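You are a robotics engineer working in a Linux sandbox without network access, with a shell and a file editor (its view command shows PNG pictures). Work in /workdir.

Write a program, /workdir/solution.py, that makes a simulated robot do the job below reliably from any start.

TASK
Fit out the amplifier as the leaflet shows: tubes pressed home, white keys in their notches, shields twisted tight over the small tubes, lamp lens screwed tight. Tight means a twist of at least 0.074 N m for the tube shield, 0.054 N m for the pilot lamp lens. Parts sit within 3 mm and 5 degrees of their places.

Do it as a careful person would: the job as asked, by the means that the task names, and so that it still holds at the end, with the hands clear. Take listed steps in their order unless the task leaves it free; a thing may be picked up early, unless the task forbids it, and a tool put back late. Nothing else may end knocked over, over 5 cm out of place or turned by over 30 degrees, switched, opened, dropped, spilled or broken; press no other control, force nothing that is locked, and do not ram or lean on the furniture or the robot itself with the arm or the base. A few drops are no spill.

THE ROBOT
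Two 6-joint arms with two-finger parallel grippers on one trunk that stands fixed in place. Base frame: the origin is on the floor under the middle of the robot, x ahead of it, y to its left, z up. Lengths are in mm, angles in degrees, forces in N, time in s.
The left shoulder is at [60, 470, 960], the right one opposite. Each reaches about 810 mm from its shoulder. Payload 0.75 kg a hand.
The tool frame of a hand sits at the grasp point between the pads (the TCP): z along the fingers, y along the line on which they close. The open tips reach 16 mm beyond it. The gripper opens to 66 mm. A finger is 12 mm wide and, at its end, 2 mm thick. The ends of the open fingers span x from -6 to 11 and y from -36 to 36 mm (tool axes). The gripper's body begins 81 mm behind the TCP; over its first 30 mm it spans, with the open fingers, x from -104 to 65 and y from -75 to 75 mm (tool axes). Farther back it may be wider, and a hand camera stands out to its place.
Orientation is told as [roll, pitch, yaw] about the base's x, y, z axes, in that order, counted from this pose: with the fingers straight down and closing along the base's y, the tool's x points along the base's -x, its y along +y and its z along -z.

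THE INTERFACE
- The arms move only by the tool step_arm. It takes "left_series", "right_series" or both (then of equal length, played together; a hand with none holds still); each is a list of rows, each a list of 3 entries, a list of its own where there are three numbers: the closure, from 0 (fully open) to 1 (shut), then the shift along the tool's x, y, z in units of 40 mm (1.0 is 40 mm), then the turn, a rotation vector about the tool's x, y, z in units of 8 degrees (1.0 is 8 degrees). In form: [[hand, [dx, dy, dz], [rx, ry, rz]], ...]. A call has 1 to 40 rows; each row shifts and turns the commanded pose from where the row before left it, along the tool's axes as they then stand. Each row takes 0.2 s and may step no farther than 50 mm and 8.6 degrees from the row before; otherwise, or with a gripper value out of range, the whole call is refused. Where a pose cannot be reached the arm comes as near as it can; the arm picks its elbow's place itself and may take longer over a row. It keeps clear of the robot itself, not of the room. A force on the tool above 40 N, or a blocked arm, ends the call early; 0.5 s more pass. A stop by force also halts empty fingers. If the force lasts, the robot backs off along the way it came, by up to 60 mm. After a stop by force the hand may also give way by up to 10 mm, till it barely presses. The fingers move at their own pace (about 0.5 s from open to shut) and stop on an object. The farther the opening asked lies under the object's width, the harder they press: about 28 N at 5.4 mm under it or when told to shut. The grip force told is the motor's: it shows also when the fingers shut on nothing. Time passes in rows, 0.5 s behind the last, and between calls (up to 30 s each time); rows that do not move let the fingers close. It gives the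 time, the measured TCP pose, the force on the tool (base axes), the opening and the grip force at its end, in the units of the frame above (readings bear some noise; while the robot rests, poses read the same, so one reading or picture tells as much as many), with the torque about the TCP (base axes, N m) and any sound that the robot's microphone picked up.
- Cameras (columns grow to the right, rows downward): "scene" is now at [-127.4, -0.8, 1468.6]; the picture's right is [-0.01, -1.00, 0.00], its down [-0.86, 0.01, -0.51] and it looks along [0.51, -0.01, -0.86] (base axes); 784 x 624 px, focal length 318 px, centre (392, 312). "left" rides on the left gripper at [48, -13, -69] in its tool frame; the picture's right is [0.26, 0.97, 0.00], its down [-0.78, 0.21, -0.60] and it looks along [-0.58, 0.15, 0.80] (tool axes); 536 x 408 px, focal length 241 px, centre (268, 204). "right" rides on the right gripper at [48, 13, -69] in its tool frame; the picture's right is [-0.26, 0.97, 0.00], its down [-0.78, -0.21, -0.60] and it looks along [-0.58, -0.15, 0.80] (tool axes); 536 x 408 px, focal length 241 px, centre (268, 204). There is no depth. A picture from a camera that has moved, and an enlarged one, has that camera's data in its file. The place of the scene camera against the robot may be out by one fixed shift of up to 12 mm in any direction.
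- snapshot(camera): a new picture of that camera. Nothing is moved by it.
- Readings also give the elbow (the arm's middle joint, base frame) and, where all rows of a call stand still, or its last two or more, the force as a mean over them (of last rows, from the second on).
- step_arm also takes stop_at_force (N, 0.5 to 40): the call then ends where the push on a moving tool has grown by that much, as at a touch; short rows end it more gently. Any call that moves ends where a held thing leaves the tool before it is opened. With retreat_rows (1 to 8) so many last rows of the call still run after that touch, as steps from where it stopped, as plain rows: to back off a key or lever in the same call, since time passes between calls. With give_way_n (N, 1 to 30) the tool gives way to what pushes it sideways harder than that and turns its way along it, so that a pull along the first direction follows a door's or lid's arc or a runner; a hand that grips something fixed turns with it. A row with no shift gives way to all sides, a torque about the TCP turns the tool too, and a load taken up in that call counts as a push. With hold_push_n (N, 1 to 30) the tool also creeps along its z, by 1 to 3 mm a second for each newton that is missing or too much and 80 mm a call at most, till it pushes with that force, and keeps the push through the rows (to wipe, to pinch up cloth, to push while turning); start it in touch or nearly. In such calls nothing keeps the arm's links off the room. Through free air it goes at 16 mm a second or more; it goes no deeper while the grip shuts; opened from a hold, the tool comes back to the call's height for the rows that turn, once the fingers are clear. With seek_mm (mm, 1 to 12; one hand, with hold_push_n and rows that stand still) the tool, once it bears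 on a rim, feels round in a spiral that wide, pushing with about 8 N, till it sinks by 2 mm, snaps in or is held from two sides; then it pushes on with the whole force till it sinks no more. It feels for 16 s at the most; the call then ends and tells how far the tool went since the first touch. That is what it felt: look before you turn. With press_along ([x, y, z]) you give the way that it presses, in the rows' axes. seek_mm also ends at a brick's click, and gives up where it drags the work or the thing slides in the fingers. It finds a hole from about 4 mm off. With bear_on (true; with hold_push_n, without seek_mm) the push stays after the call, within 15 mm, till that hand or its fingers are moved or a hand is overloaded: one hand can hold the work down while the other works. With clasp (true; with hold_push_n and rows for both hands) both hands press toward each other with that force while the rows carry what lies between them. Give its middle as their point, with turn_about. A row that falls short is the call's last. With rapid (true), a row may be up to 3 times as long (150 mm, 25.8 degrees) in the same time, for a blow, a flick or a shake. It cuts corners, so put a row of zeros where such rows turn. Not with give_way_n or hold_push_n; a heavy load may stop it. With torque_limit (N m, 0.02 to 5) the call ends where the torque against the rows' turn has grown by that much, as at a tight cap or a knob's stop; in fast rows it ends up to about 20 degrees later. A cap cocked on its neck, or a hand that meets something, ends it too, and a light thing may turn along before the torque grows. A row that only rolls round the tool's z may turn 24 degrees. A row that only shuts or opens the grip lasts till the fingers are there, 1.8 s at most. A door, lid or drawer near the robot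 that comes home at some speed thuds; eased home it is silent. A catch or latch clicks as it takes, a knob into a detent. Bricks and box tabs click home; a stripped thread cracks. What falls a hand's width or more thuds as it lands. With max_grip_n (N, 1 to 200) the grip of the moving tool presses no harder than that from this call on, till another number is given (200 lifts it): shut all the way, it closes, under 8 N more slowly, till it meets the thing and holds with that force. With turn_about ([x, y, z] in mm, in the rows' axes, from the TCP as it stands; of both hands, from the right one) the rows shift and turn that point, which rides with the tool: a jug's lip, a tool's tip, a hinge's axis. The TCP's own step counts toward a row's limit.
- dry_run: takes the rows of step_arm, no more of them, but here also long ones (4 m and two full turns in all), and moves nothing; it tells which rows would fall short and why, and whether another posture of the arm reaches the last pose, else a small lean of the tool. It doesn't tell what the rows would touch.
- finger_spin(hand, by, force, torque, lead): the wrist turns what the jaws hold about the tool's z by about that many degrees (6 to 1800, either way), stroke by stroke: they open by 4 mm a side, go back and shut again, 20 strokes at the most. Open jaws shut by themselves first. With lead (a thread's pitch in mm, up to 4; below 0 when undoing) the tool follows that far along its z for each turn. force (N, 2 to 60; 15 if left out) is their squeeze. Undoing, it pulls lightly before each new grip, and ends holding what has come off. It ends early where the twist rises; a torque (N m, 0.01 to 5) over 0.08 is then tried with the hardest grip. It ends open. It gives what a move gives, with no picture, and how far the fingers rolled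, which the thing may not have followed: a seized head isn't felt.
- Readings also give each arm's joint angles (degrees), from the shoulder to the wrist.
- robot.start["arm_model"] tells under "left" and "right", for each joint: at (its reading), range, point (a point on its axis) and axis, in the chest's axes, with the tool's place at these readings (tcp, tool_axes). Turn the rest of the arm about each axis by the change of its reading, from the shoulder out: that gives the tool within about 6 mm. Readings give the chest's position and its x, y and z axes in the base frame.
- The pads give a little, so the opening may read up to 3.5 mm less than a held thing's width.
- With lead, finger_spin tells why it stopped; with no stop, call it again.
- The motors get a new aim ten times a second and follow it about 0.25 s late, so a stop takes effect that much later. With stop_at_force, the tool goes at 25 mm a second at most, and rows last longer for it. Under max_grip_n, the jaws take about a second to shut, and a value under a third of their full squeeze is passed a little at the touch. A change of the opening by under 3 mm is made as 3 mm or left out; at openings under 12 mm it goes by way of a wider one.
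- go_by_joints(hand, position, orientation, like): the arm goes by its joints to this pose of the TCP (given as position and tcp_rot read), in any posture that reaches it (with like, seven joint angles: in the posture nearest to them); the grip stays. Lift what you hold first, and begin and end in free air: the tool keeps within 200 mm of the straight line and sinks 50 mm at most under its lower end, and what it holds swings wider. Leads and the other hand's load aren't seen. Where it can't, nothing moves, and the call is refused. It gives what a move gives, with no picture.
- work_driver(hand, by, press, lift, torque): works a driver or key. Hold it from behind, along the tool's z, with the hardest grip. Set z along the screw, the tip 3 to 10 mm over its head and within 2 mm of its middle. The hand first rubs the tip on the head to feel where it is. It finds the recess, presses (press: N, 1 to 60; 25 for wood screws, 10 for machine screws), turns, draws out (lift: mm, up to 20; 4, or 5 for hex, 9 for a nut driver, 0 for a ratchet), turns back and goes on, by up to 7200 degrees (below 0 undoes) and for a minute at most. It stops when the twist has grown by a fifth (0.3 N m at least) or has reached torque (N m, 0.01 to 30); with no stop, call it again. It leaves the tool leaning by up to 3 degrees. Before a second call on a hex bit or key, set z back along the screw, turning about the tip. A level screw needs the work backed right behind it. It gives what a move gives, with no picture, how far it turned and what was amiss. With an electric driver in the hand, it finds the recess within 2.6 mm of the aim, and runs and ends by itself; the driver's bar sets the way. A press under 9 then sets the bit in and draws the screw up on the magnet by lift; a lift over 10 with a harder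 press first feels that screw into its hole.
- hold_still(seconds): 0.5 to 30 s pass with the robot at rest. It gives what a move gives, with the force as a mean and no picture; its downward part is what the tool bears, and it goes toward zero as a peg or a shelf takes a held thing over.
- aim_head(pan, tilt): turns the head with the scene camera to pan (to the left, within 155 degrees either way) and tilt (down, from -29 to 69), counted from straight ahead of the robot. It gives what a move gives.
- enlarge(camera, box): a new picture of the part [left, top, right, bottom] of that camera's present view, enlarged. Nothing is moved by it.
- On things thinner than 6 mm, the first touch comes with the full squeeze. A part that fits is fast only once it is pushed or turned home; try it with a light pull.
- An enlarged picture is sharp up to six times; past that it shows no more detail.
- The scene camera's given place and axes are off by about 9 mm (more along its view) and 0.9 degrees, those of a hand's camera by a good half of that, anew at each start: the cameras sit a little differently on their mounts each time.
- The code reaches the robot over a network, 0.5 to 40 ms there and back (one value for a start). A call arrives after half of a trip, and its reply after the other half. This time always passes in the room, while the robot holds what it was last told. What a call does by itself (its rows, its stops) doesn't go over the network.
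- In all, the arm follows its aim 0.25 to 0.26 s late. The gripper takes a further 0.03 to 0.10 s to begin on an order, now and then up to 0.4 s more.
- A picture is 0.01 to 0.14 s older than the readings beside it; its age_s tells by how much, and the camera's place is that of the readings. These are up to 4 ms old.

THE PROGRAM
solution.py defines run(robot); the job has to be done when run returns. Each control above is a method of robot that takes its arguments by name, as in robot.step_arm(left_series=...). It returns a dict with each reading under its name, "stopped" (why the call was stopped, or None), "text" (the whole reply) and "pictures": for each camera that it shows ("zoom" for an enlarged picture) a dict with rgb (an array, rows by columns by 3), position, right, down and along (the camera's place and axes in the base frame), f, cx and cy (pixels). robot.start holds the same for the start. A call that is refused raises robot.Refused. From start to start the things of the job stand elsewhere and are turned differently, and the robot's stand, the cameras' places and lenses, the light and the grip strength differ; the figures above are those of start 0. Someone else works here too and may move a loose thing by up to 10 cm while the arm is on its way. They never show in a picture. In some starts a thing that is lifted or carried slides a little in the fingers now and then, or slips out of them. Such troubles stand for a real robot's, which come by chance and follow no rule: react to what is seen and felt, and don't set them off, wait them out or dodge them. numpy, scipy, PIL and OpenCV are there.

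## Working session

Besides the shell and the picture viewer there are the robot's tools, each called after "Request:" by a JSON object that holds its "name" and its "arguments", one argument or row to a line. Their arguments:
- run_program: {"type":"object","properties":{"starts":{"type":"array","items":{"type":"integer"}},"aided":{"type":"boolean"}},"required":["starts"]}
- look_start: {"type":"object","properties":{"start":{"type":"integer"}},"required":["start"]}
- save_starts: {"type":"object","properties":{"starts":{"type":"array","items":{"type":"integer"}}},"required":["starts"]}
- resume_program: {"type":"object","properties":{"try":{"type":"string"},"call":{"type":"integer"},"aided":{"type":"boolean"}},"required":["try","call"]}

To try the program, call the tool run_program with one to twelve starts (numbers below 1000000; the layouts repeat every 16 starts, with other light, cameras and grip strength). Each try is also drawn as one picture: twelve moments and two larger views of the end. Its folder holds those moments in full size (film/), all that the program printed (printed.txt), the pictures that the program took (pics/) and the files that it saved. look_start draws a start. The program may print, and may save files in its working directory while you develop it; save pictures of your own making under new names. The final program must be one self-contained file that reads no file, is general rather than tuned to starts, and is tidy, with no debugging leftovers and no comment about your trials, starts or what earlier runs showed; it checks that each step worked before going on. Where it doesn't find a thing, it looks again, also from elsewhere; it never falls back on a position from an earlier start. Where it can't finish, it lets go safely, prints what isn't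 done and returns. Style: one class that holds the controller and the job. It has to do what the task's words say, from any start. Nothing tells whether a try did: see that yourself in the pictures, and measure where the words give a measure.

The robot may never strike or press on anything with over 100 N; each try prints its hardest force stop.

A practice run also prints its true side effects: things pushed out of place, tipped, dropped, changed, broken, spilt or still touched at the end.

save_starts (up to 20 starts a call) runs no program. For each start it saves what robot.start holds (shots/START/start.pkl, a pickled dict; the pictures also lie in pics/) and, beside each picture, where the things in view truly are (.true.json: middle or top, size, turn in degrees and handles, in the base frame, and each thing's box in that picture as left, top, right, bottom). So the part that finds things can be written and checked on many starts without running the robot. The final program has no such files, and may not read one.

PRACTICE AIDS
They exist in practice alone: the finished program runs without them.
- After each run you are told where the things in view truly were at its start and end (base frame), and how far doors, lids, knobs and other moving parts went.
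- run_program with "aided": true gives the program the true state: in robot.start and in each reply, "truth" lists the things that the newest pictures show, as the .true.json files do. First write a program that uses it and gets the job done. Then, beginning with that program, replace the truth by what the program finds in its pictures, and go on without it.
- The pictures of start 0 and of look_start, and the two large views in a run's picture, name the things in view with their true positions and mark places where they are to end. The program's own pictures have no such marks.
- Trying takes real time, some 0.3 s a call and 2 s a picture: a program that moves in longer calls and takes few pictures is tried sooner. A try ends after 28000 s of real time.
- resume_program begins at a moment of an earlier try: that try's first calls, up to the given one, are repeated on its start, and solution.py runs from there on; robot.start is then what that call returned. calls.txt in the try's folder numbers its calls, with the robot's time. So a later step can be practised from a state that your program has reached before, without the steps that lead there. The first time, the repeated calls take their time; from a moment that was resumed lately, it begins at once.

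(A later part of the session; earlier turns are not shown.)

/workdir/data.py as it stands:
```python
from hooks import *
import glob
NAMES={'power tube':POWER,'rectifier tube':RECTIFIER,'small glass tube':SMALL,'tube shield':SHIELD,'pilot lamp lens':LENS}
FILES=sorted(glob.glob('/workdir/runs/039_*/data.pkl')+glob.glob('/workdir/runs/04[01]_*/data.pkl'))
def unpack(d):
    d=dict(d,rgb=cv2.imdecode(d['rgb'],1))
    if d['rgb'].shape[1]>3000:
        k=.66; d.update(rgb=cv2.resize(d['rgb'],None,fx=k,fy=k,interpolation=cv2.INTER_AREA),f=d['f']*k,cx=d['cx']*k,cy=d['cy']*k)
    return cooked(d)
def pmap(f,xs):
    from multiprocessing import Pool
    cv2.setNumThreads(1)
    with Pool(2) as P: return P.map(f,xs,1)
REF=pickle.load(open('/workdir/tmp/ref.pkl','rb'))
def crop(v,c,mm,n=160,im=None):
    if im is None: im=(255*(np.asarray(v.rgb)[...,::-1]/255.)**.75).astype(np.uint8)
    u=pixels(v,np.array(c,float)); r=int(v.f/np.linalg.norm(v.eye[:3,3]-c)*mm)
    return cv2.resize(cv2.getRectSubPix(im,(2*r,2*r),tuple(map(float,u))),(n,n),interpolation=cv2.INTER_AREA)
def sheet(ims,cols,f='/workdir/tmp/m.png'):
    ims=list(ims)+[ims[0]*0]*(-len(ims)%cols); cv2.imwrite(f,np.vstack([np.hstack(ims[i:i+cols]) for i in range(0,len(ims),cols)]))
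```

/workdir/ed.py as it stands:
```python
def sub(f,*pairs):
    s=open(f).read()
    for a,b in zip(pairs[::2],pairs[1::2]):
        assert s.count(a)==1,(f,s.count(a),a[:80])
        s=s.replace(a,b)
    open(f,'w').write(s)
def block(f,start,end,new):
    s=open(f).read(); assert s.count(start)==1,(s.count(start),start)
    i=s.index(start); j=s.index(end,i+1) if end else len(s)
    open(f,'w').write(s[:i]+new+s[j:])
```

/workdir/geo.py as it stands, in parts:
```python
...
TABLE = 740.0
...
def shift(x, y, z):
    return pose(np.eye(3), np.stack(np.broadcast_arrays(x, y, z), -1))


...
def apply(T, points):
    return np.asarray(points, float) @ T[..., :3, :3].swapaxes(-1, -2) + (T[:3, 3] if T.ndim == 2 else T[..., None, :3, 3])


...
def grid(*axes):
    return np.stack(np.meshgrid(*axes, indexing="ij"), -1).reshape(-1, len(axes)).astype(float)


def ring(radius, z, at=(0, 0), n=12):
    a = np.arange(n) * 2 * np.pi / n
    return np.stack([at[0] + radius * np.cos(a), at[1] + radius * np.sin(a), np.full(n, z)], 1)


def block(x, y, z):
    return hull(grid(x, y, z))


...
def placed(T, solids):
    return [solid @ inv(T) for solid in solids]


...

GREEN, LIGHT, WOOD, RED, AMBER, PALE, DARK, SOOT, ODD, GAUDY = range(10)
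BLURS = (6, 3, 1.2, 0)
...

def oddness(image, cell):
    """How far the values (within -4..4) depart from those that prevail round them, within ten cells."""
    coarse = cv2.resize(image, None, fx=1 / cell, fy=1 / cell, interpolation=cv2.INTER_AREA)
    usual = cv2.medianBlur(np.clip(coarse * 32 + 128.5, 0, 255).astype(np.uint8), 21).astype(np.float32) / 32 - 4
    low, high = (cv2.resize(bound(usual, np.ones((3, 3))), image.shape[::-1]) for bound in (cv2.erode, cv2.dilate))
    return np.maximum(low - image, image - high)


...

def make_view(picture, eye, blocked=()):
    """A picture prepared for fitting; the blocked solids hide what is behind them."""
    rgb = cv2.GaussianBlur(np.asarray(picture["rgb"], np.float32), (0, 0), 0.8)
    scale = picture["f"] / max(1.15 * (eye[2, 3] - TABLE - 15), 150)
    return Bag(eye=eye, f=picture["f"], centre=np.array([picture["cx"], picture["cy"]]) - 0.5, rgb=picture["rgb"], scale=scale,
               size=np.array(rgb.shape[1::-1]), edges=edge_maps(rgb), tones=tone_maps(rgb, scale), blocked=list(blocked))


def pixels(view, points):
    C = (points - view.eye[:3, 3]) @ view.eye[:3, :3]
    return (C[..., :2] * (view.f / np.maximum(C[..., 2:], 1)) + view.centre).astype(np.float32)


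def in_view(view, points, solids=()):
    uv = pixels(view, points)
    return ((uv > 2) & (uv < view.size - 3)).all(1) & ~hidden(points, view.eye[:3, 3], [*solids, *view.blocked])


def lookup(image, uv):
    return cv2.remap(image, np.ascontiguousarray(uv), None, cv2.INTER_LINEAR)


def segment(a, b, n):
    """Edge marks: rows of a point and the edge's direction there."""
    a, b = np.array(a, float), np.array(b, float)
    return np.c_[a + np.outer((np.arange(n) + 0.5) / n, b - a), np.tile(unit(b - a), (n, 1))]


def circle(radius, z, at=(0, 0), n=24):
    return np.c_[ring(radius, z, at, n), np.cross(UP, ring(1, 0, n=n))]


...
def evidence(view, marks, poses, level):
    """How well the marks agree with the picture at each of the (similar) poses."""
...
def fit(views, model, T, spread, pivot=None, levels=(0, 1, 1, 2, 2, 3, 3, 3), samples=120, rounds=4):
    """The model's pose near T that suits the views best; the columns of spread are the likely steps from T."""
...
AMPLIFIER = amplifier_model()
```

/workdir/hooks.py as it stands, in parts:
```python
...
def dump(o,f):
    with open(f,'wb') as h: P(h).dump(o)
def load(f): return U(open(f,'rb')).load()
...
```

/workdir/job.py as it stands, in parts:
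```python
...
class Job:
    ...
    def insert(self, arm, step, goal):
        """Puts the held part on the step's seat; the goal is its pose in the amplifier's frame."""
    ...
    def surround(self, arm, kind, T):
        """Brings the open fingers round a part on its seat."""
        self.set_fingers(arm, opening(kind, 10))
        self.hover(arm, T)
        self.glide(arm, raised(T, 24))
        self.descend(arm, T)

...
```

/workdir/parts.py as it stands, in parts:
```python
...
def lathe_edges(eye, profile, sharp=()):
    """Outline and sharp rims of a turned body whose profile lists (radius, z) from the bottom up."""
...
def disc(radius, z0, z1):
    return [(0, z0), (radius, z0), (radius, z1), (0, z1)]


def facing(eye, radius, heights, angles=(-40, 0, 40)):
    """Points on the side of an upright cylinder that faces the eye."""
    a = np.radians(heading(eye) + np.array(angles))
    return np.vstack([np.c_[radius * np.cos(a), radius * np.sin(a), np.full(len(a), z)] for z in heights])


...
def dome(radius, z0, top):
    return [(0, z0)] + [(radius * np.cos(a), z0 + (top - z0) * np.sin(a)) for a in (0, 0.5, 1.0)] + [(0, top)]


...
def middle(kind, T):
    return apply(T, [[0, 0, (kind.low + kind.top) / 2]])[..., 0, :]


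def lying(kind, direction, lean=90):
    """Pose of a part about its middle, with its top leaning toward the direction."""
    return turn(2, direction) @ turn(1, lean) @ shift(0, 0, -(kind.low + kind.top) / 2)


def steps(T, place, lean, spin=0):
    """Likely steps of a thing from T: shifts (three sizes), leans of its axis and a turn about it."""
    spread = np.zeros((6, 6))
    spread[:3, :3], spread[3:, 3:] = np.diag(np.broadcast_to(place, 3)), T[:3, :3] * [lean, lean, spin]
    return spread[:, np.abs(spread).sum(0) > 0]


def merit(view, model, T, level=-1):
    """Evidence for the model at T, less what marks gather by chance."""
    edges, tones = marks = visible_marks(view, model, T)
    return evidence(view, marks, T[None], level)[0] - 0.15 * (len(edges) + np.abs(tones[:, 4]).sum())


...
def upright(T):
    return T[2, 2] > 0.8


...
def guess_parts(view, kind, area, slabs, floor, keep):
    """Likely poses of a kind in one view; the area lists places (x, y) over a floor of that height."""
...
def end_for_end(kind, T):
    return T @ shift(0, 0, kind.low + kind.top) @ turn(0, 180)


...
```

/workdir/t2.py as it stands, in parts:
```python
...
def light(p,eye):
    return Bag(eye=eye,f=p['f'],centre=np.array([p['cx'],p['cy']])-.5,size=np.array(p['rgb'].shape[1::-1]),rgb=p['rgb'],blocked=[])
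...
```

View /workdir/tmp/m.png

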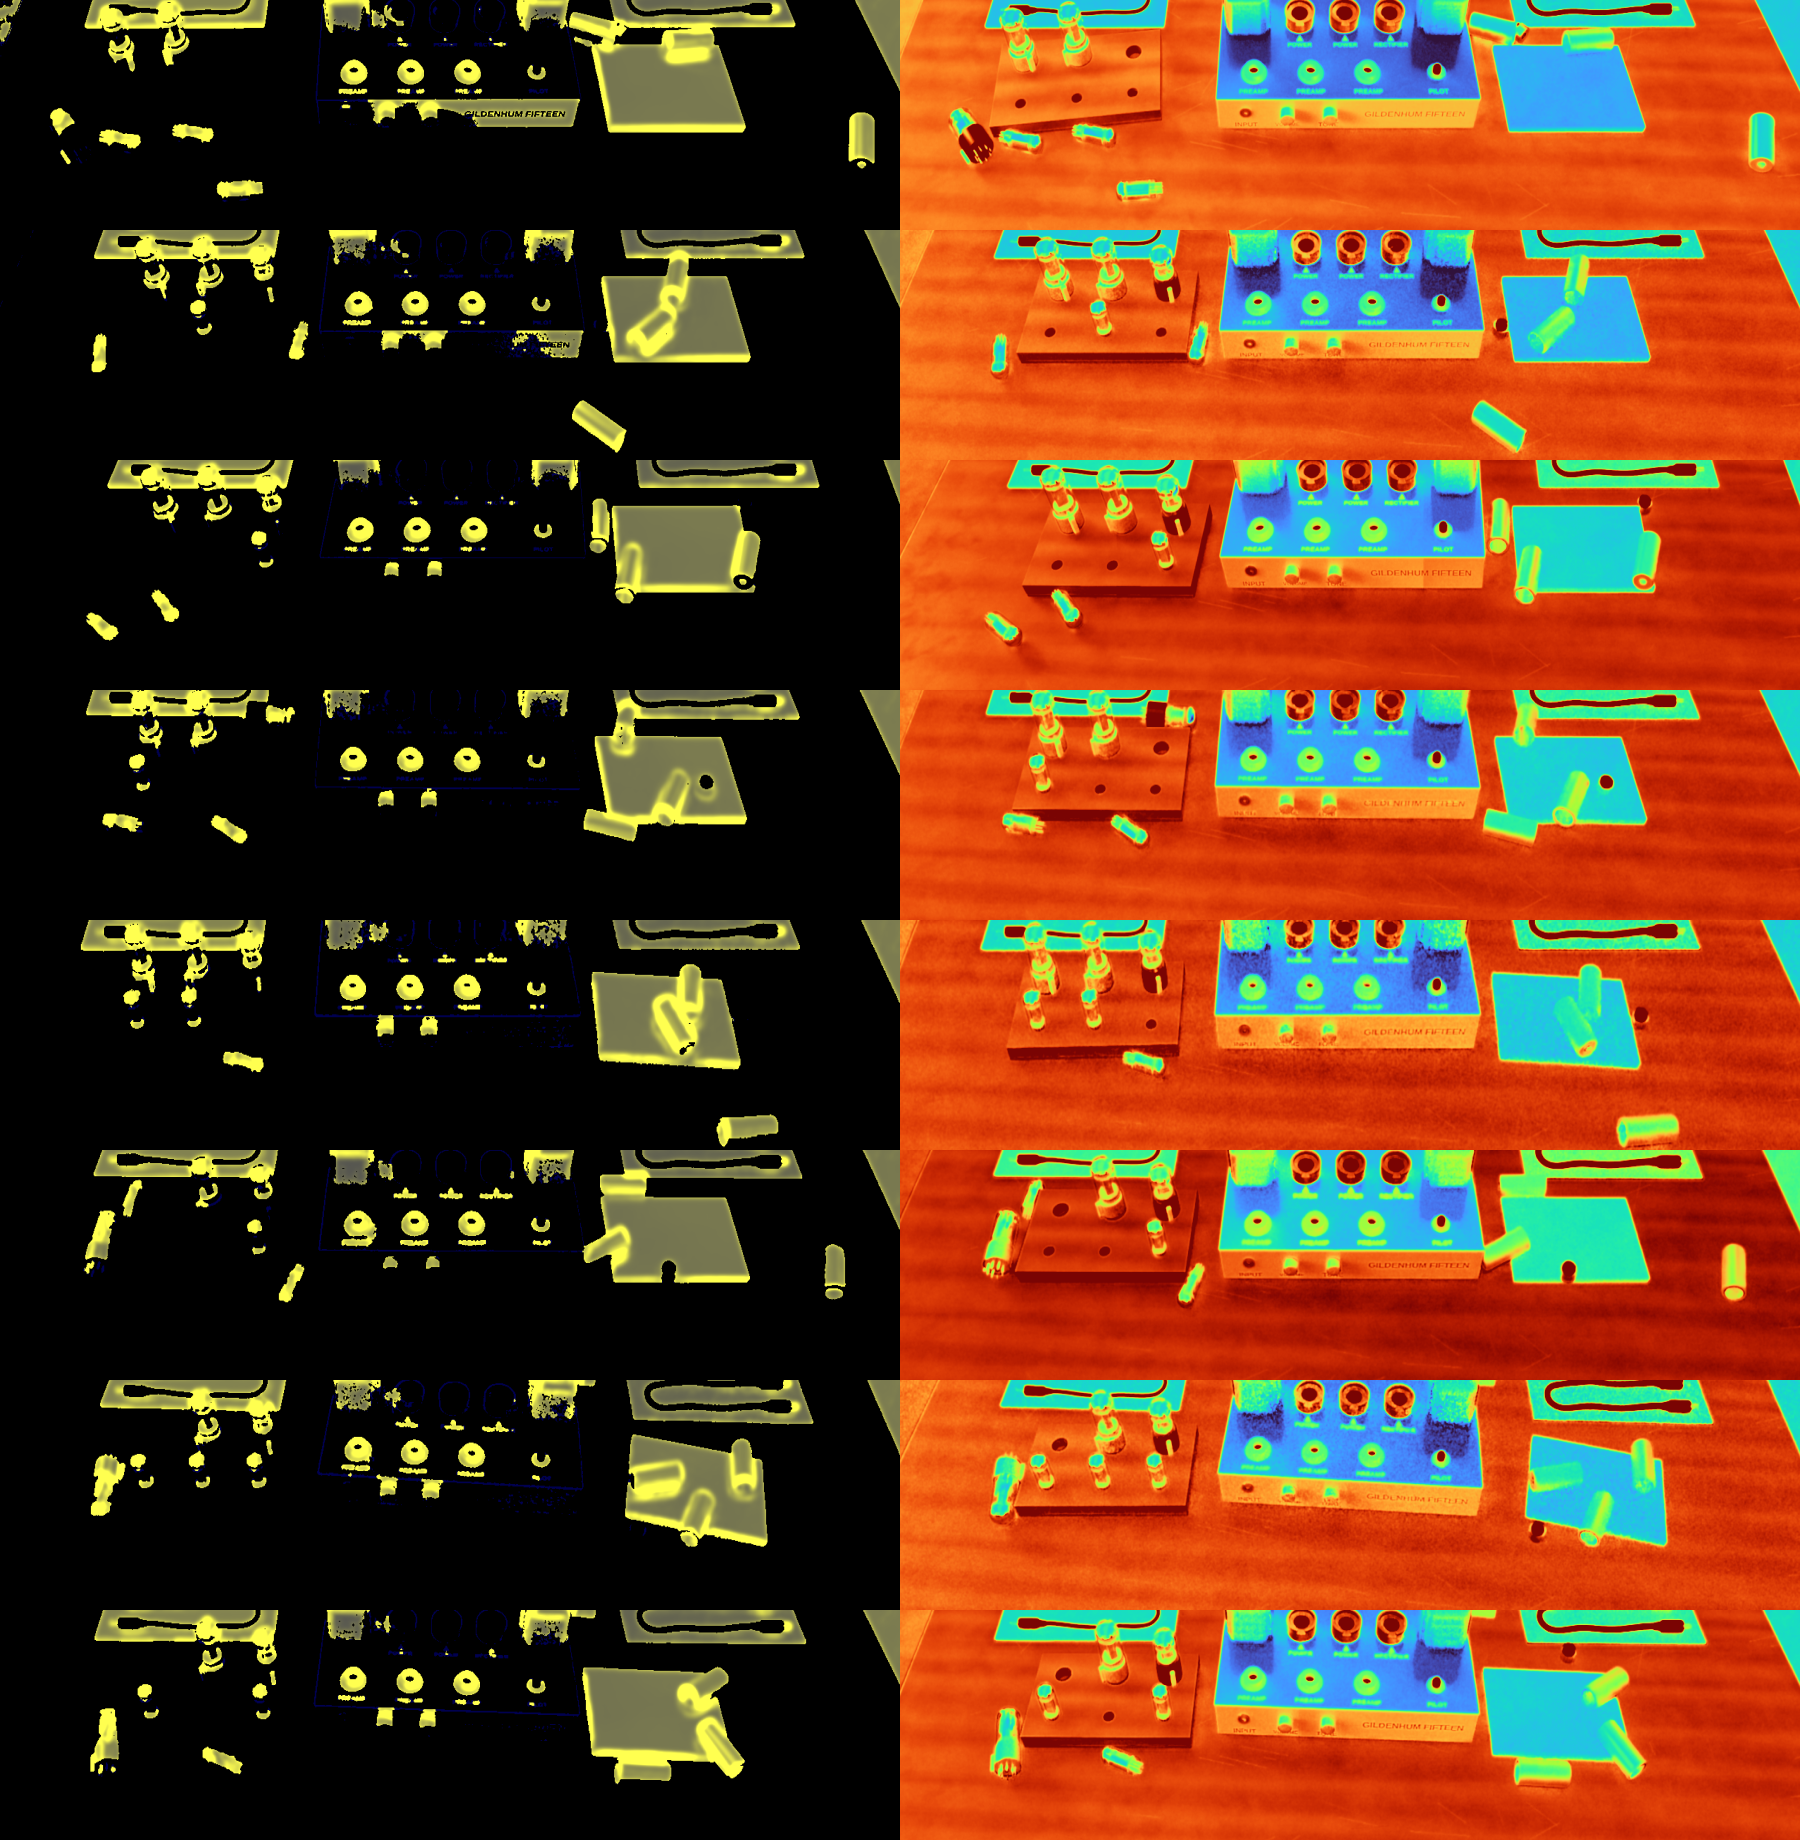

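```bash
cd /workdir && python - <<'E'
from ed import *
block('geo.py','def oddness(','def make_view(','''def gloss(light, grey, scale):
    """How much the brightness varies within grey areas: little on mats, much on glass and metal."""
    inner = cv2.erode(grey.astype(np.float32), np.ones((2 * int(max(0.7 * scale, 1)) + 1,) * 2))
    share, mean, square = (cv2.GaussianBlur(inner * light ** power, (0, 0), 2.2 * scale) for power in range(3))
    return np.sqrt((square * share - mean ** 2).clip(0)) / share.clip(0.15) * grey


def tone_maps(rgb, scale):
    """Maps in -1..1 of how well each tone describes a pixel; the scale is in pixels per mm."""
    (r, g, b), light = np.log(rgb + 6).transpose(2, 0, 1), np.log(rgb.mean(2) + 6)
    level = light - np.percentile(light[::4, ::4], 85)
    wood, dark = (r - b - 0.26) / 0.12, -(level + 0.55) / 0.3
    grey = (np.abs(r - b) < 0.32) & (np.abs(g - (r + b) / 2) < 0.09)
    gaudy = np.maximum(np.maximum(r, g) - b - 0.9, np.maximum(g, b) - r - 0.55) / 0.15
    return [tone.clip(-1, 1) for tone in (
        (g - r - 0.05) / 0.1, (light - cv2.blur(light, (121, 121))) / 0.4, wood,
        np.minimum(r - g - 0.55, 0.4 - g + b).clip(0) / 0.1, np.minimum(r - g - 0.4, g - b - 0.45).clip(0) / 0.1,
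        np.minimum(0.3 - dark, -wood), dark, np.minimum(dark + 0.5, -wood), gloss(level, grey, scale) / 0.25, gaudy.clip(0))]


''')
sub('geo.py','SOOT, ODD, GAUDY','SOOT, GLOSS, GAUDY')
E
cat > tmp/mine.py <<'E'
# mine positives and hard negatives: (file, view id, kind, T, label)
from data import *
KS=[POWER,RECTIFIER,SMALL,SHIELD,LENS]
def allviews(D):
    amp=placed(D['amp'],AMPLIFIER.solids)
    yield ('s',),D['survey'],grid(np.arange(240,D['amp'][0,3]+110,3),np.arange(-660,660,3))
    for k,(place,t,vs) in enumerate(D['cases']):
        for i,d in enumerate(vs[:2]): yield ('c',k,i),d,place[:2]+grid(*[np.arange(-27,28,3)]*2)
    for k,(target,d) in enumerate(D['sweep']): yield ('w',k),d,target[:2]+grid(*[np.arange(-123,124,3)]*2)
def truths(f,D): return [(NAMES[D['cases'][k][1]['name']],T,m) for k,T,m in REF[f]]
def work(f):
    D=load(f); tr=truths(f,D); out=[]; bad=[middle(k,T) for k,T,m in tr if m<.25]
    for id,d,area in allviews(D):
        v=unpack(d); c=area.mean(0); half=np.ptp(area,axis=0)/2
        if id[0]!='s' and any(np.linalg.norm(b[:2]-c)<half[0]+120 for b in bad): continue
        for kind,T,m in tr:
            if (np.abs(middle(kind,T)[:2]-c)<half+5).all():
                if m<.25: T=shift(*middle(kind,T))@lying(kind,0,0)
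                if m<.25 and kind is SMALL: continue
                g=fit([v],kind,T,steps(T,(2,2,0),1.5),middle(kind,T),(1,2,2),60,3)
                if g.count>40:
                    out.append((id,kind,g.T,1))
                    if not upright(T):
                        for z in (-4,0,4): B=end_for_end(kind,g.T)@shift(0,0,z); out.append((id,kind,fit([v],kind,B,steps(B,(2,2,0),3),middle(kind,B),(1,2,2),60,3).T,-1))
        for kind in KS:
            for g in guess_parts(v,kind,area,D['slabs'],TABLE,{'s':25,'c':1,'w':4}[id[0]]):
                p=middle(kind,g.T); same=[(np.linalg.norm(pixels(v,p)-pixels(v,middle(k,T)))/v.scale) for k,T,m in tr if k is kind]
                near=min(np.linalg.norm(pixels(v,p)-pixels(v,middle(k,T)))/v.scale for k,T,m in tr)
                if min(same)>12: out.append((id,kind,g.T,0 if near>30 else -2))
    dump(out,f'tmp/mine{f[-11:-9]}.pkl'); return len(out)
if __name__=='__main__': print(pmap(work,FILES))
E
time ./py tmp/mine.py
```

```text
Still running in the background as job /tmp/bash_jobs.1000/cda80ed153f4 (pid 31844).
```

```bash
cd /workdir && ls -la tmp/mine*.pkl; cat > tmp/feat.py <<'E'
from data import *
sys.path.insert(0,'/workdir/tmp'); from mine import allviews,KS
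TN=dict(WOOD=WOOD,DARK=DARK,SOOT=SOOT,PALE=PALE,GLOSS=GLOSS,GAUDY=GAUDY,RED=RED,AMBER=AMBER,LIGHT=LIGHT)
DIM={POWER:(14.45,12.5,(31.4,61.9),78,(9.8,-11),25.4),RECTIFIER:(14.45,12.5,(31.4,49.9),66,(9.8,-11),25.4),SMALL:(10.5,9.0,(7.3,34.7),47,(5.6,-7),0)}
def groups(kind,eye):
    E,P={},{}
    if kind in DIM:
        glass,mica,micas,top,pins,foot=DIM[kind]; cap=dome(glass,top-.72*glass-1,top); base=[(0,0),(15.9,0),(15.9,24),(14.6,foot),(0,foot)]
        E['mica']=np.vstack([lathe_edges(eye,disc(mica,z-.3,z+.3)) for z in micas]); E['cap']=lathe_edges(eye,cap); E['glass']=lathe_edges(eye,[(glass,foot),(glass,cap[0][1])])
        E['pins']=np.vstack([segment(p+UP*(pins[1]+1),p+UP*(0 if foot else 5),5) for p in facing(eye,pins[0]-1,[0],(-60,-25,0,25,60))])
        E['plate']=lathe_edges(eye,[(.65*mica,micas[0]+1),(.65*mica,micas[1]-1)])
        P['plate']=facing(eye,mica/2,np.linspace(micas[0]+3,micas[1]-2,6),(-60,0,60)); P['out']=surround(eye,15.9 if foot else glass,0,top)
        P['cap']=np.vstack([facing(eye,glass*1.03,cap[0][1]+np.array([.5,2.5])),ring(.6*glass,top-.7,n=6)]); P['pins']=facing(eye,pins[0]-1,np.array([.2,.5,.8])*pins[1],(-60,0,60))
        if foot: E['base']=lathe_edges(eye,base,(1,)); P['base']=facing(eye,16.3,(4,9,15,21),(-50,-17,17,50))
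    elif kind is SHIELD:
        can=[(0,0),(13.6,0),(13.2,3.4),(13.2,58),(11.5,60),(0,60)]; e=lathe_edges(eye,can,(1,4)); ax=np.abs(e[:,5])>.9
        E['flank']=e[ax]; E['rim']=e[~ax]; E['mouth']=circle(11.85,0,n=28)[:28*int(eye[2]<0)]; E['hole']=circle(4.9,60,n=16)[:16*int(eye[2]>60)]
        E['axial']=np.vstack([segment(p+UP*6,p+UP*54,8) for p in facing(eye,13.5,[0],(-50,-25,0,25,50))])
        P['skin']=facing(eye,13.7,np.linspace(5,55,7)); P['out']=surround(eye,13.4,0,60); P['mouth']=ring(6,-.2,n=8)[:8*int(eye[2]<0)]; P['hole']=ring(2,60.2,n=4)[:4*int(eye[2]>60)]
    else:
        collar,jewel=disc(9.3,0,11.9),[(0,11.9),(7.85,11.9),(7.25,14.6),(4.6,17.2),(0,18)]
        E['collar']=lathe_edges(eye,collar,(2,)); E['jewel']=lathe_edges(eye,jewel,(1,)); P['jewel']=np.r_[ring(7.6,14.4),ring(4.7,17.6,n=6)]; P['collar']=facing(eye,9.6,(3,8)); P['out']=surround(eye,9.3,0,18)
    return E,P
def feats(v,kind,T):
    E,P=groups(kind,apply(inv(T),v.eye[:3,3])); S=placed(T,kind.opaque); F={}
    for n,e in E.items():
        e=e[in_view(v,apply(T,e[:,:3]),S)] if len(e) else e
        F['e_'+n]=evidence(v,(e,np.zeros((0,5))),T[None],2)[0]; F['n_e'+n]=len(e)
    for n,p in P.items():
        p=apply(T,p); p=p[in_view(v,p,S)] if len(p) else p; F['n_'+n]=len(p)
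        for t,i in TN.items(): F[n+'_'+t]=lookup(v.tones[i],pixels(v,p[None])).sum() if len(p) else 0
    F['old']=merit(v,kind,T)
    return F
def work(f):
    D=load(f); M=load(f'tmp/mine{f[-11:-9]}.pkl'); out=[]
    for id,d,area in allviews(D):
        ms=[m for m in M if m[0]==id]
        if ms:
            v=unpack(d); out+=[(f[-11:-9],id,kind.name,lab,feats(v,kind,T),middle(kind,T)) for _,kind,T,lab in ms]
    return out
if __name__=='__main__': pickle.dump(sum(pmap(work,FILES),[]),open('tmp/feat.pkl','wb'))
E
```

```text
-rw-r--r-- 1 agent agent 135451 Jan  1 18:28 tmp/mine32.pkl
-rw-r--r-- 1 agent agent 135573 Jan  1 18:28 tmp/mine33.pkl
-rw-r--r-- 1 agent agent  82300 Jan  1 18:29 tmp/mine34.pkl
-rw-r--r-- 1 agent agent 130756 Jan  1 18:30 tmp/mine35.pkl
-rw-r--r-- 1 agent agent 127735 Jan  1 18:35 tmp/mine36.pkl
-rw-r--r-- 1 agent agent  81024 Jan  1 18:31 tmp/mine37.pkl
-rw-r--r-- 1 agent agent  96585 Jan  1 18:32 tmp/mine38.pkl
-rw-r--r-- 1 agent agent  84197 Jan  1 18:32 tmp/mine39.pkl
-rw-r--r-- 1 agent agent 121217 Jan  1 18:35 tmp/mine40.pkl
-rw-r--r-- 1 agent agent 125396 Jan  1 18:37 tmp/mine41.pkl
-rw-r--r-- 1 agent agent 130493 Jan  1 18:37 tmp/mine42.pkl
```

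```bash
cd /workdir && time ./py tmp/feat.py && cat > tmp/reg.py <<'E'
import pickle,numpy as np,sys
from scipy.optimize import minimize
R=pickle.load(open('tmp/feat.pkl','rb'))
for name in ['small tube','power tube','rectifier','shield','lens']:
    rs=[r for r in R if r[2]==name and r[3] in (1,0,-2)]; keys=[k for k in rs[0][4] if k!='old']
    X=np.array([[r[4][k] for k in keys] for r in rs]); y=np.array([r[3]==1 for r in rs]); old=np.array([r[4]['old'] for r in rs]); sv=np.array([r[1][0]=='s' for r in rs]); lab=np.array([r[3] for r in rs])
    wt=np.where(y,1/y.sum(),np.where(lab==0,1,.3)/(~y).sum()*3); sc=X.std(0)+1e-6; n=len(keys)
    def loss(p,lam):
        w=p[:n]-p[n:2*n]; z=X/sc@w+p[-1]; s=np.where(y,1,-1); l=np.logaddexp(0,-s*z); g=-s*wt/(1+np.exp(np.clip(s*z,-50,50))); gw=(X/sc).T@g+lam*.6*w
        return wt@l+lam*p[:2*n].sum()+lam*.3*w@w, np.r_[gw+lam,-gw+lam,g.sum()]
    p=minimize(loss,np.zeros(2*n+1),args=(.004,),jac=True,bounds=[(0,None)]*(2*n)+[(None,None)]).x; w=(p[:n]-p[n:2*n])/sc; z=X@w+p[-1]
    print('==',name,y.sum(),(lab==0).sum(),(lab==-2).sum(),'bias',p[-1].round(1))
    print('  ',' '.join(f'{k}:{a*10:.2f}({a*s:.1f})' for k,a,s in zip(keys,w,sc) if abs(a*s)>.08))
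    for t,s in (('old',old),('new',z)):
        for vn,m in (('survey',sv),('close',~sv)):
            print('  ',t,vn,'pos',np.percentile(s[y&m],[0,3,10,50]).round(1),'neg',np.percentile(s[(lab==0)&m],[90,99,100]).round(1),'near',np.percentile(s[(lab==-2)&m],[90,99,100]).round(1))
E
./py tmp/reg.py
```

```text
== small tube 178 1355 911 bias 2.1
   e_mica:1.05(0.6) e_cap:2.04(0.9) n_ecap:-0.59(-0.4) e_glass:1.58(1.2) n_eglass:-2.12(-0.7) e_pins:-1.05(-0.6) e_plate:0.61(0.3) plate_DARK:0.58(0.6) plate_GLOSS:2.61(1.2) plate_LIGHT:-0.64(-0.5) n_out:-3.53(-0.6) out_WOOD:2.10(1.7) out_DARK:-0.15(-0.1) out_SOOT:-1.42(-0.7) out_GLOSS:-2.67(-0.5) out_GAUDY:-2.42(-0.4) out_RED:-1.73(-0.2) n_cap:-1.11(-0.2) cap_WOOD:0.95(0.6) cap_DARK:0.58(0.4) cap_SOOT:-0.42(-0.3) cap_GLOSS:1.82(0.5) pins_PALE:2.11(1.3) pins_GLOSS:2.59(0.6)
   old survey pos [ 3.1 11.1 16.6 32.9] neg [24.7 30.5 31.9] near [23.5 30.  39.5]
   old close pos [ 3.4 11.9 22.1 42.1] neg [21.  27.1 38.2] near [20.1 29.2 33.6]
   new survey pos [1.1 2.1 2.8 4.2] neg [-4.1 -2.8  1.8] near [-2.4 -0.7  2.8]
   new close pos [-0.4  1.7  2.9  5.4] neg [-5.  -2.1  0.2] near [-2.5  0.7  2.9]
== power tube 133 1383 944 bias 2.2
   e_mica:0.44(0.2) e_cap:2.41(1.2) n_ecap:0.11(0.1) n_eglass:-0.91(-0.6) e_pins:0.32(0.1) n_epins:-0.74(-0.8) e_plate:0.99(0.4) n_eplate:1.06(1.0) e_base:1.14(0.7) n_ebase:-0.41(-0.6) n_plate:-0.30(-0.2) plate_WOOD:0.75(0.7) plate_PALE:-0.19(-0.2) plate_GLOSS:2.27(0.9) plate_GAUDY:-0.85(-0.1) plate_RED:-1.73(-0.2) plate_LIGHT:0.44(0.3) n_out:-1.21(-0.3) out_WOOD:0.29(0.2) out_DARK:-1.12(-0.9) out_SOOT:-0.39(-0.3) out_GLOSS:0.59(0.1) out_LIGHT:2.14(0.8) n_cap:-5.07(-1.4) cap_WOOD:0.44(0.3) cap_SOOT:-0.40(-0.3) cap_GLOSS:3.32(0.8) cap_RED:-4.75(-0.4) n_pins:-1.45(-0.6) pins_PALE:0.94(0.4) pins_GLOSS:4.67(0.6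) pins_GAUDY:-4.35(-0.4) pins_RED:-4.02(-0.3) pins_LIGHT:-1.46(-0.3) n_base:-1.53(-0.4) base_DARK:0.77(0.7) base_PALE:-0.71(-0.6) base_GAUDY:-4.38(-0.7) base_RED:-10.16(-1.0)
   old survey pos [33.3 39.5 45.6 56.3] neg [23.3 31.5 38.1] near [39.2 52.6 62.5]
   old close pos [-33.4  -5.5  25.9  65.8] neg [17.4 30.  36.7] near [17.7 35.  57.8]
   new survey pos [1.3 1.8 2.3 3.7] neg [-4. -2. -0.] near [-0.9  0.9  2.4]
   new close pos [-2.8  0.6  2.   4.6] neg [-4.1 -0.1  1.9] near [-1.8  0.8  1.7]
== rectifier 60 1378 1075 bias -8.1
   e_mica:1.23(0.8) e_cap:3.54(1.7) n_ecap:-0.41(-0.3) n_eglass:-0.36(-0.2) e_plate:3.33(0.8) e_base:0.44(0.3) n_ebase:-0.10(-0.1) n_plate:-0.15(-0.1) plate_GLOSS:1.01(0.5) n_out:-1.78(-0.4) out_WOOD:0.56(0.5) out_PALE:-0.35(-0.3) out_GLOSS:-1.24(-0.2) out_LIGHT:0.42(0.2) cap_DARK:1.08(0.8) cap_GLOSS:1.25(0.3) cap_RED:-8.49(-0.7) pins_GLOSS:2.40(0.3) pins_GAUDY:-3.21(-0.2) base_WOOD:0.25(0.3) base_DARK:0.55(0.5) base_SOOT:-1.04(-0.9) base_RED:4.99(1.5) base_LIGHT:-0.96(-0.6)
   old survey pos [32.7 33.3 45.8 67.3] neg [28.4 48.7 53.9] near [28.  40.5 45.8]
   old close pos [32.1 45.9 52.4 69.6] neg [19.3 45.2 75.9] near [23.5 38.9 49.2]
   new survey pos [2.1 2.5 3.2 4.7] neg [-5.  -2.6 -1.7] near [-2.8 -0.7  0.3]
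   new close pos [1.9 2.3 2.9 6.4] neg [-6.3 -2.9 -0.1] near [-2.9  0.2  1.9]
== shield 222 1128 810 bias 1.5
   e_flank:0.53(0.6) e_rim:2.51(1.8) n_erim:-1.21(-1.5) e_mouth:0.21(0.1) n_ehole:-0.51(-0.4) e_axial:2.43(1.7) n_eaxial:-0.79(-0.3) n_skin:-1.34(-0.3) skin_DARK:-0.35(-0.4) skin_GLOSS:0.83(0.3) skin_LIGHT:1.19(1.0) n_out:-0.98(-0.2) out_DARK:0.17(0.1) out_PALE:-1.27(-0.8) out_GAUDY:-1.41(-0.2) out_RED:-3.46(-0.7) out_LIGHT:-2.44(-1.0) mouth_DARK:0.95(0.3) mouth_SOOT:2.32(0.6) n_hole:-1.04(-0.2) hole_DARK:1.52(0.4) hole_SOOT:0.44(0.1) hole_GLOSS:1.87(0.2) hole_LIGHT:-1.48(-0.3)
   old survey pos [27.  33.2 42.5 72.8] neg [36.4 46.5 50.8] near [29.6 38.5 40.9]
   old close pos [19.6 25.  40.5 66.4] neg [33.2 44.6 55.2] near [17.  27.2 32.3]
   new survey pos [1.4 1.9 2.2 6.3] neg [-4.4 -2.1 -0.9] near [-2.5  0.   1.3]
   new close pos [0.7 1.9 2.5 6. ] neg [-4.3 -1.5  0.6] near [-4.1 -1.   4.1]
== lens 79 0 61 bias -3.7
   e_collar:2.51(2.5) e_jewel:2.12(1.9) n_ejewel:-1.09(-0.6) n_jewel:1.84(0.6) jewel_DARK:0.54(0.5) jewel_SOOT:-0.14(-0.1) jewel_GLOSS:0.47(0.1) jewel_GAUDY:0.72(0.3) jewel_AMBER:0.41(0.2) n_collar:-4.97(-0.3) collar_DARK:1.00(0.4) collar_SOOT:-1.73(-0.9) collar_GLOSS:11.52(2.0) n_out:-0.46(-0.1) out_WOOD:0.16(0.2) out_SOOT:-0.18(-0.2) out_PALE:-0.26(-0.2) out_GAUDY:-8.46(-0.9) out_AMBER:-8.04(-0.7) out_LIGHT:0.85(0.3)
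real	1m35.685s
user	2m38.804s
sys	0m1.425s
Traceback (most recent call last):
  File "/workdir/tmp/reg.py", line 16, in <module>
    print('  ',t,vn,'pos',np.percentile(s[y&m],[0,3,10,50]).round(1),'neg',np.percentile(s[(lab==0)&m],[90,99,100]).round(1),'near',np.percentile(s[(lab==-2)&m],[90,99,100]).round(1))
                                                                           ~~~~~~~~~~~~~^^^^^^^^^^^^^^^^^^^^^^^^^^^
IndexError: index -1 is out of bounds for axis 0 with size 0
```

```bash
cd /workdir && cat > tmp/reg.py <<'E'
import pickle,numpy as np,sys
from scipy.optimize import minimize
R=pickle.load(open('tmp/feat.pkl','rb'))
def go(name,combos):
    rs=[r for r in R if r[2]==name and r[3] in (1,0,-2)]; keys=list(combos)
    val=lambda r: [sum(w*r[4].get(k,0) for k,w in c.items()) for c in combos.values()]
    X=np.array([val(r) for r in rs]); y=np.array([r[3]==1 for r in rs]); sv=np.array([r[1][0]=='s' for r in rs]); lab=np.array([r[3] for r in rs])
    wt=np.where(y,1/y.sum(),np.where(lab==0,1,.3)/(~y).sum()*3); sc=X.std(0)+1e-6; n=len(keys)
    def loss(p,lam):
        w=p[:n]; z=X/sc@w+p[-1]; s=np.where(y,1,-1); l=np.logaddexp(0,-s*z); g=-s*wt/(1+np.exp(np.clip(s*z,-50,50))); gw=(X/sc).T@g+lam*2*w
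        return wt@l+lam*w@w, np.r_[gw,g.sum()]
    p=minimize(loss,np.zeros(n+1),args=(.002,),jac=True,bounds=[(0,None)]*n+[(None,None)]).x; w=p[:n]/sc; u=w[0]; s=X@w/u
    print('==',name,'thr',(-p[-1]/u).round(1),' '.join(f'{k}:{a/u:.2f}({a*t:.1f})' for k,a,t in zip(keys,w,sc)))
    for vn,m in (('survey',sv),('close',~sv)):
        print('  ',vn,'pos',np.percentile(s[y&m],[0,3,10,50]).round(),'neg',np.percentile(s[(lab==0)&m],[90,99,100]).round(),'near',np.percentile(s[(lab==-2)&m],[90,99,100]).round())
    fl={}
    for r in R:
        if r[2]==name and r[3] in (1,-1):
            z=np.array(val(r))@w/u
            if r[3]==1: cur=fl.setdefault(len(fl),[z])
            else: cur.append(z)
    d=np.array([c[0]-max(c[1:]) for c in fl.values() if len(c)>1]); print('   flip margin',np.percentile(d,[0,3,10,50]).round())
one=lambda *ks:{k:{k.lstrip('-'):-1 if k[0]=='-' else 1} for k in ks}
def edges(*ks): return {'edges':{'e_'+k:1 for k in ks},'count':{'n_e'+k:-1 for k in ks}}
T=one('e_cap','plate_GLOSS','plate_DARK','cap_GLOSS','pins_GLOSS','-out_SOOT','out_WOOD','-out_DARK','-out_GAUDY','-out_GLOSS','-n_out','-n_plate','pins_PALE')
T['inGAUDY']={'plate_GAUDY':-1,'cap_GAUDY':-1,'pins_GAUDY':-1}
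go('small tube',edges('mica','cap','glass','plate','pins')|T)
go('power tube',edges('mica','cap','glass','plate','pins','base')|T|one('base_DARK','-base_GAUDY','-base_RED','-n_base'))
go('rectifier',edges('mica','cap','glass','plate','pins','base')|T|one('base_RED','-n_base'))
go('shield',edges('flank','rim','mouth','hole','axial')|one('e_axial','e_rim','skin_PALE','-out_PALE','skin_LIGHT','-out_LIGHT','-skin_WOOD','skin_GLOSS','-skin_GAUDY','-out_GAUDY','mouth_DARK','hole_DARK','-n_skin','-n_out'))
for r in R:
    if r[2]=='power tube' and r[3]==1 and r[4]['old']<20: print(r[0],r[1],round(r[4]['old']),end='; ')
E
./py tmp/reg.py
```

```text
== small tube thr -25.5 edges:1.00(1.2) count:0.28(0.7) e_cap:1.54(0.6) plate_GLOSS:3.13(1.2) plate_DARK:2.00(1.9) cap_GLOSS:1.80(0.4) pins_GLOSS:2.51(0.5) -out_SOOT:1.93(0.8) out_WOOD:3.09(2.2) -out_DARK:1.10(0.6) -out_GAUDY:7.67(1.0) -out_GLOSS:4.18(0.7) -n_out:9.20(1.4) -n_plate:0.21(0.1) pins_PALE:2.84(1.5) inGAUDY:3.36(0.5)
   survey pos [-27. -14.   0.  28.] neg [-72. -55.   4.] near [-55. -20.   2.]
   close pos [-39. -10.  10.  42.] neg [-78. -45. -11.] near [-52.  -7.  23.]
   flip margin [-36. -16.   2.  54.]
== power tube thr -46.0 edges:1.00(0.7) count:0.44(0.9) e_cap:4.51(0.9) plate_GLOSS:2.68(0.4) plate_DARK:0.72(0.3) cap_GLOSS:5.91(0.6) pins_GLOSS:7.73(0.4) -out_SOOT:0.80(0.2) out_WOOD:2.20(0.7) -out_DARK:6.00(2.0) -out_GAUDY:1.06(0.1) -out_GLOSS:0.00(0.0) -n_out:13.72(1.4) -n_plate:0.00(0.0) pins_PALE:2.92(0.5) inGAUDY:20.83(1.4) base_DARK:3.76(1.5) -base_GAUDY:13.87(0.9) -base_RED:31.14(1.3) -n_base:0.57(0.1)
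   survey pos [-25. -21. -18.  24.] neg [-124.  -74.  -32.] near [-48.  -8.  56.]
   close pos [-200.  -59.  -18.   75.] neg [-119.  -37.   37.] near [-63.  -0.  24.]
   flip margin [-8. -7. 10. 86.]
== rectifier thr 86.1 edges:1.00(1.6) count:0.00(0.0) e_cap:2.73(1.4) plate_GLOSS:1.80(0.9) plate_DARK:0.78(0.8) cap_GLOSS:1.90(0.5) pins_GLOSS:1.75(0.2) -out_SOOT:0.19(0.1) out_WOOD:1.91(1.8) -out_DARK:0.00(0.0) -out_GAUDY:4.72(0.6) -out_GLOSS:3.29(0.6) -n_out:4.13(1.0) -n_plate:0.46(0.4) pins_PALE:0.45(0.2) inGAUDY:4.75(0.8) base_RED:6.53(2.1) -n_base:0.00(0.0)
   survey pos [104. 105. 106. 123.] neg [31. 60. 65.] near [68. 86. 95.]
   close pos [ 98. 103. 112. 159.] neg [ 15.  65. 105.] near [ 60.  98. 119.]
   flip margin [112. 121. 130. 166.]
== shield thr -15.0 edges:1.00(1.9) count:0.85(1.7) e_axial:1.62(1.1) e_rim:1.98(1.4) skin_PALE:0.31(0.4) -out_PALE:1.91(1.2) skin_LIGHT:1.63(1.3) -out_LIGHT:2.98(1.2) -skin_WOOD:0.00(0.0) skin_GLOSS:1.08(0.4) -skin_GAUDY:3.06(0.3) -out_GAUDY:8.03(1.1) mouth_DARK:4.06(1.1) hole_DARK:3.41(0.9) -n_skin:0.76(0.2) -n_out:2.09(0.4)
   survey pos [-1.  2. 14. 63.] neg [-65. -37. -12.] near [-43.  -5.  17.]
   close pos [-11.   2.  10.  49.] neg [-67. -25. -11.] near [-59. -26.  23.]
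   flip margin [-27. -14.  -7.   9.]
33 ('w', 7) -28; 35 ('w', 4) -5; 35 ('w', 5) -33; 35 ('w', 7) -12; 42 ('w', 7) 18; 44 ('w', 7) 17; 45 ('w', 6) 19; 
```

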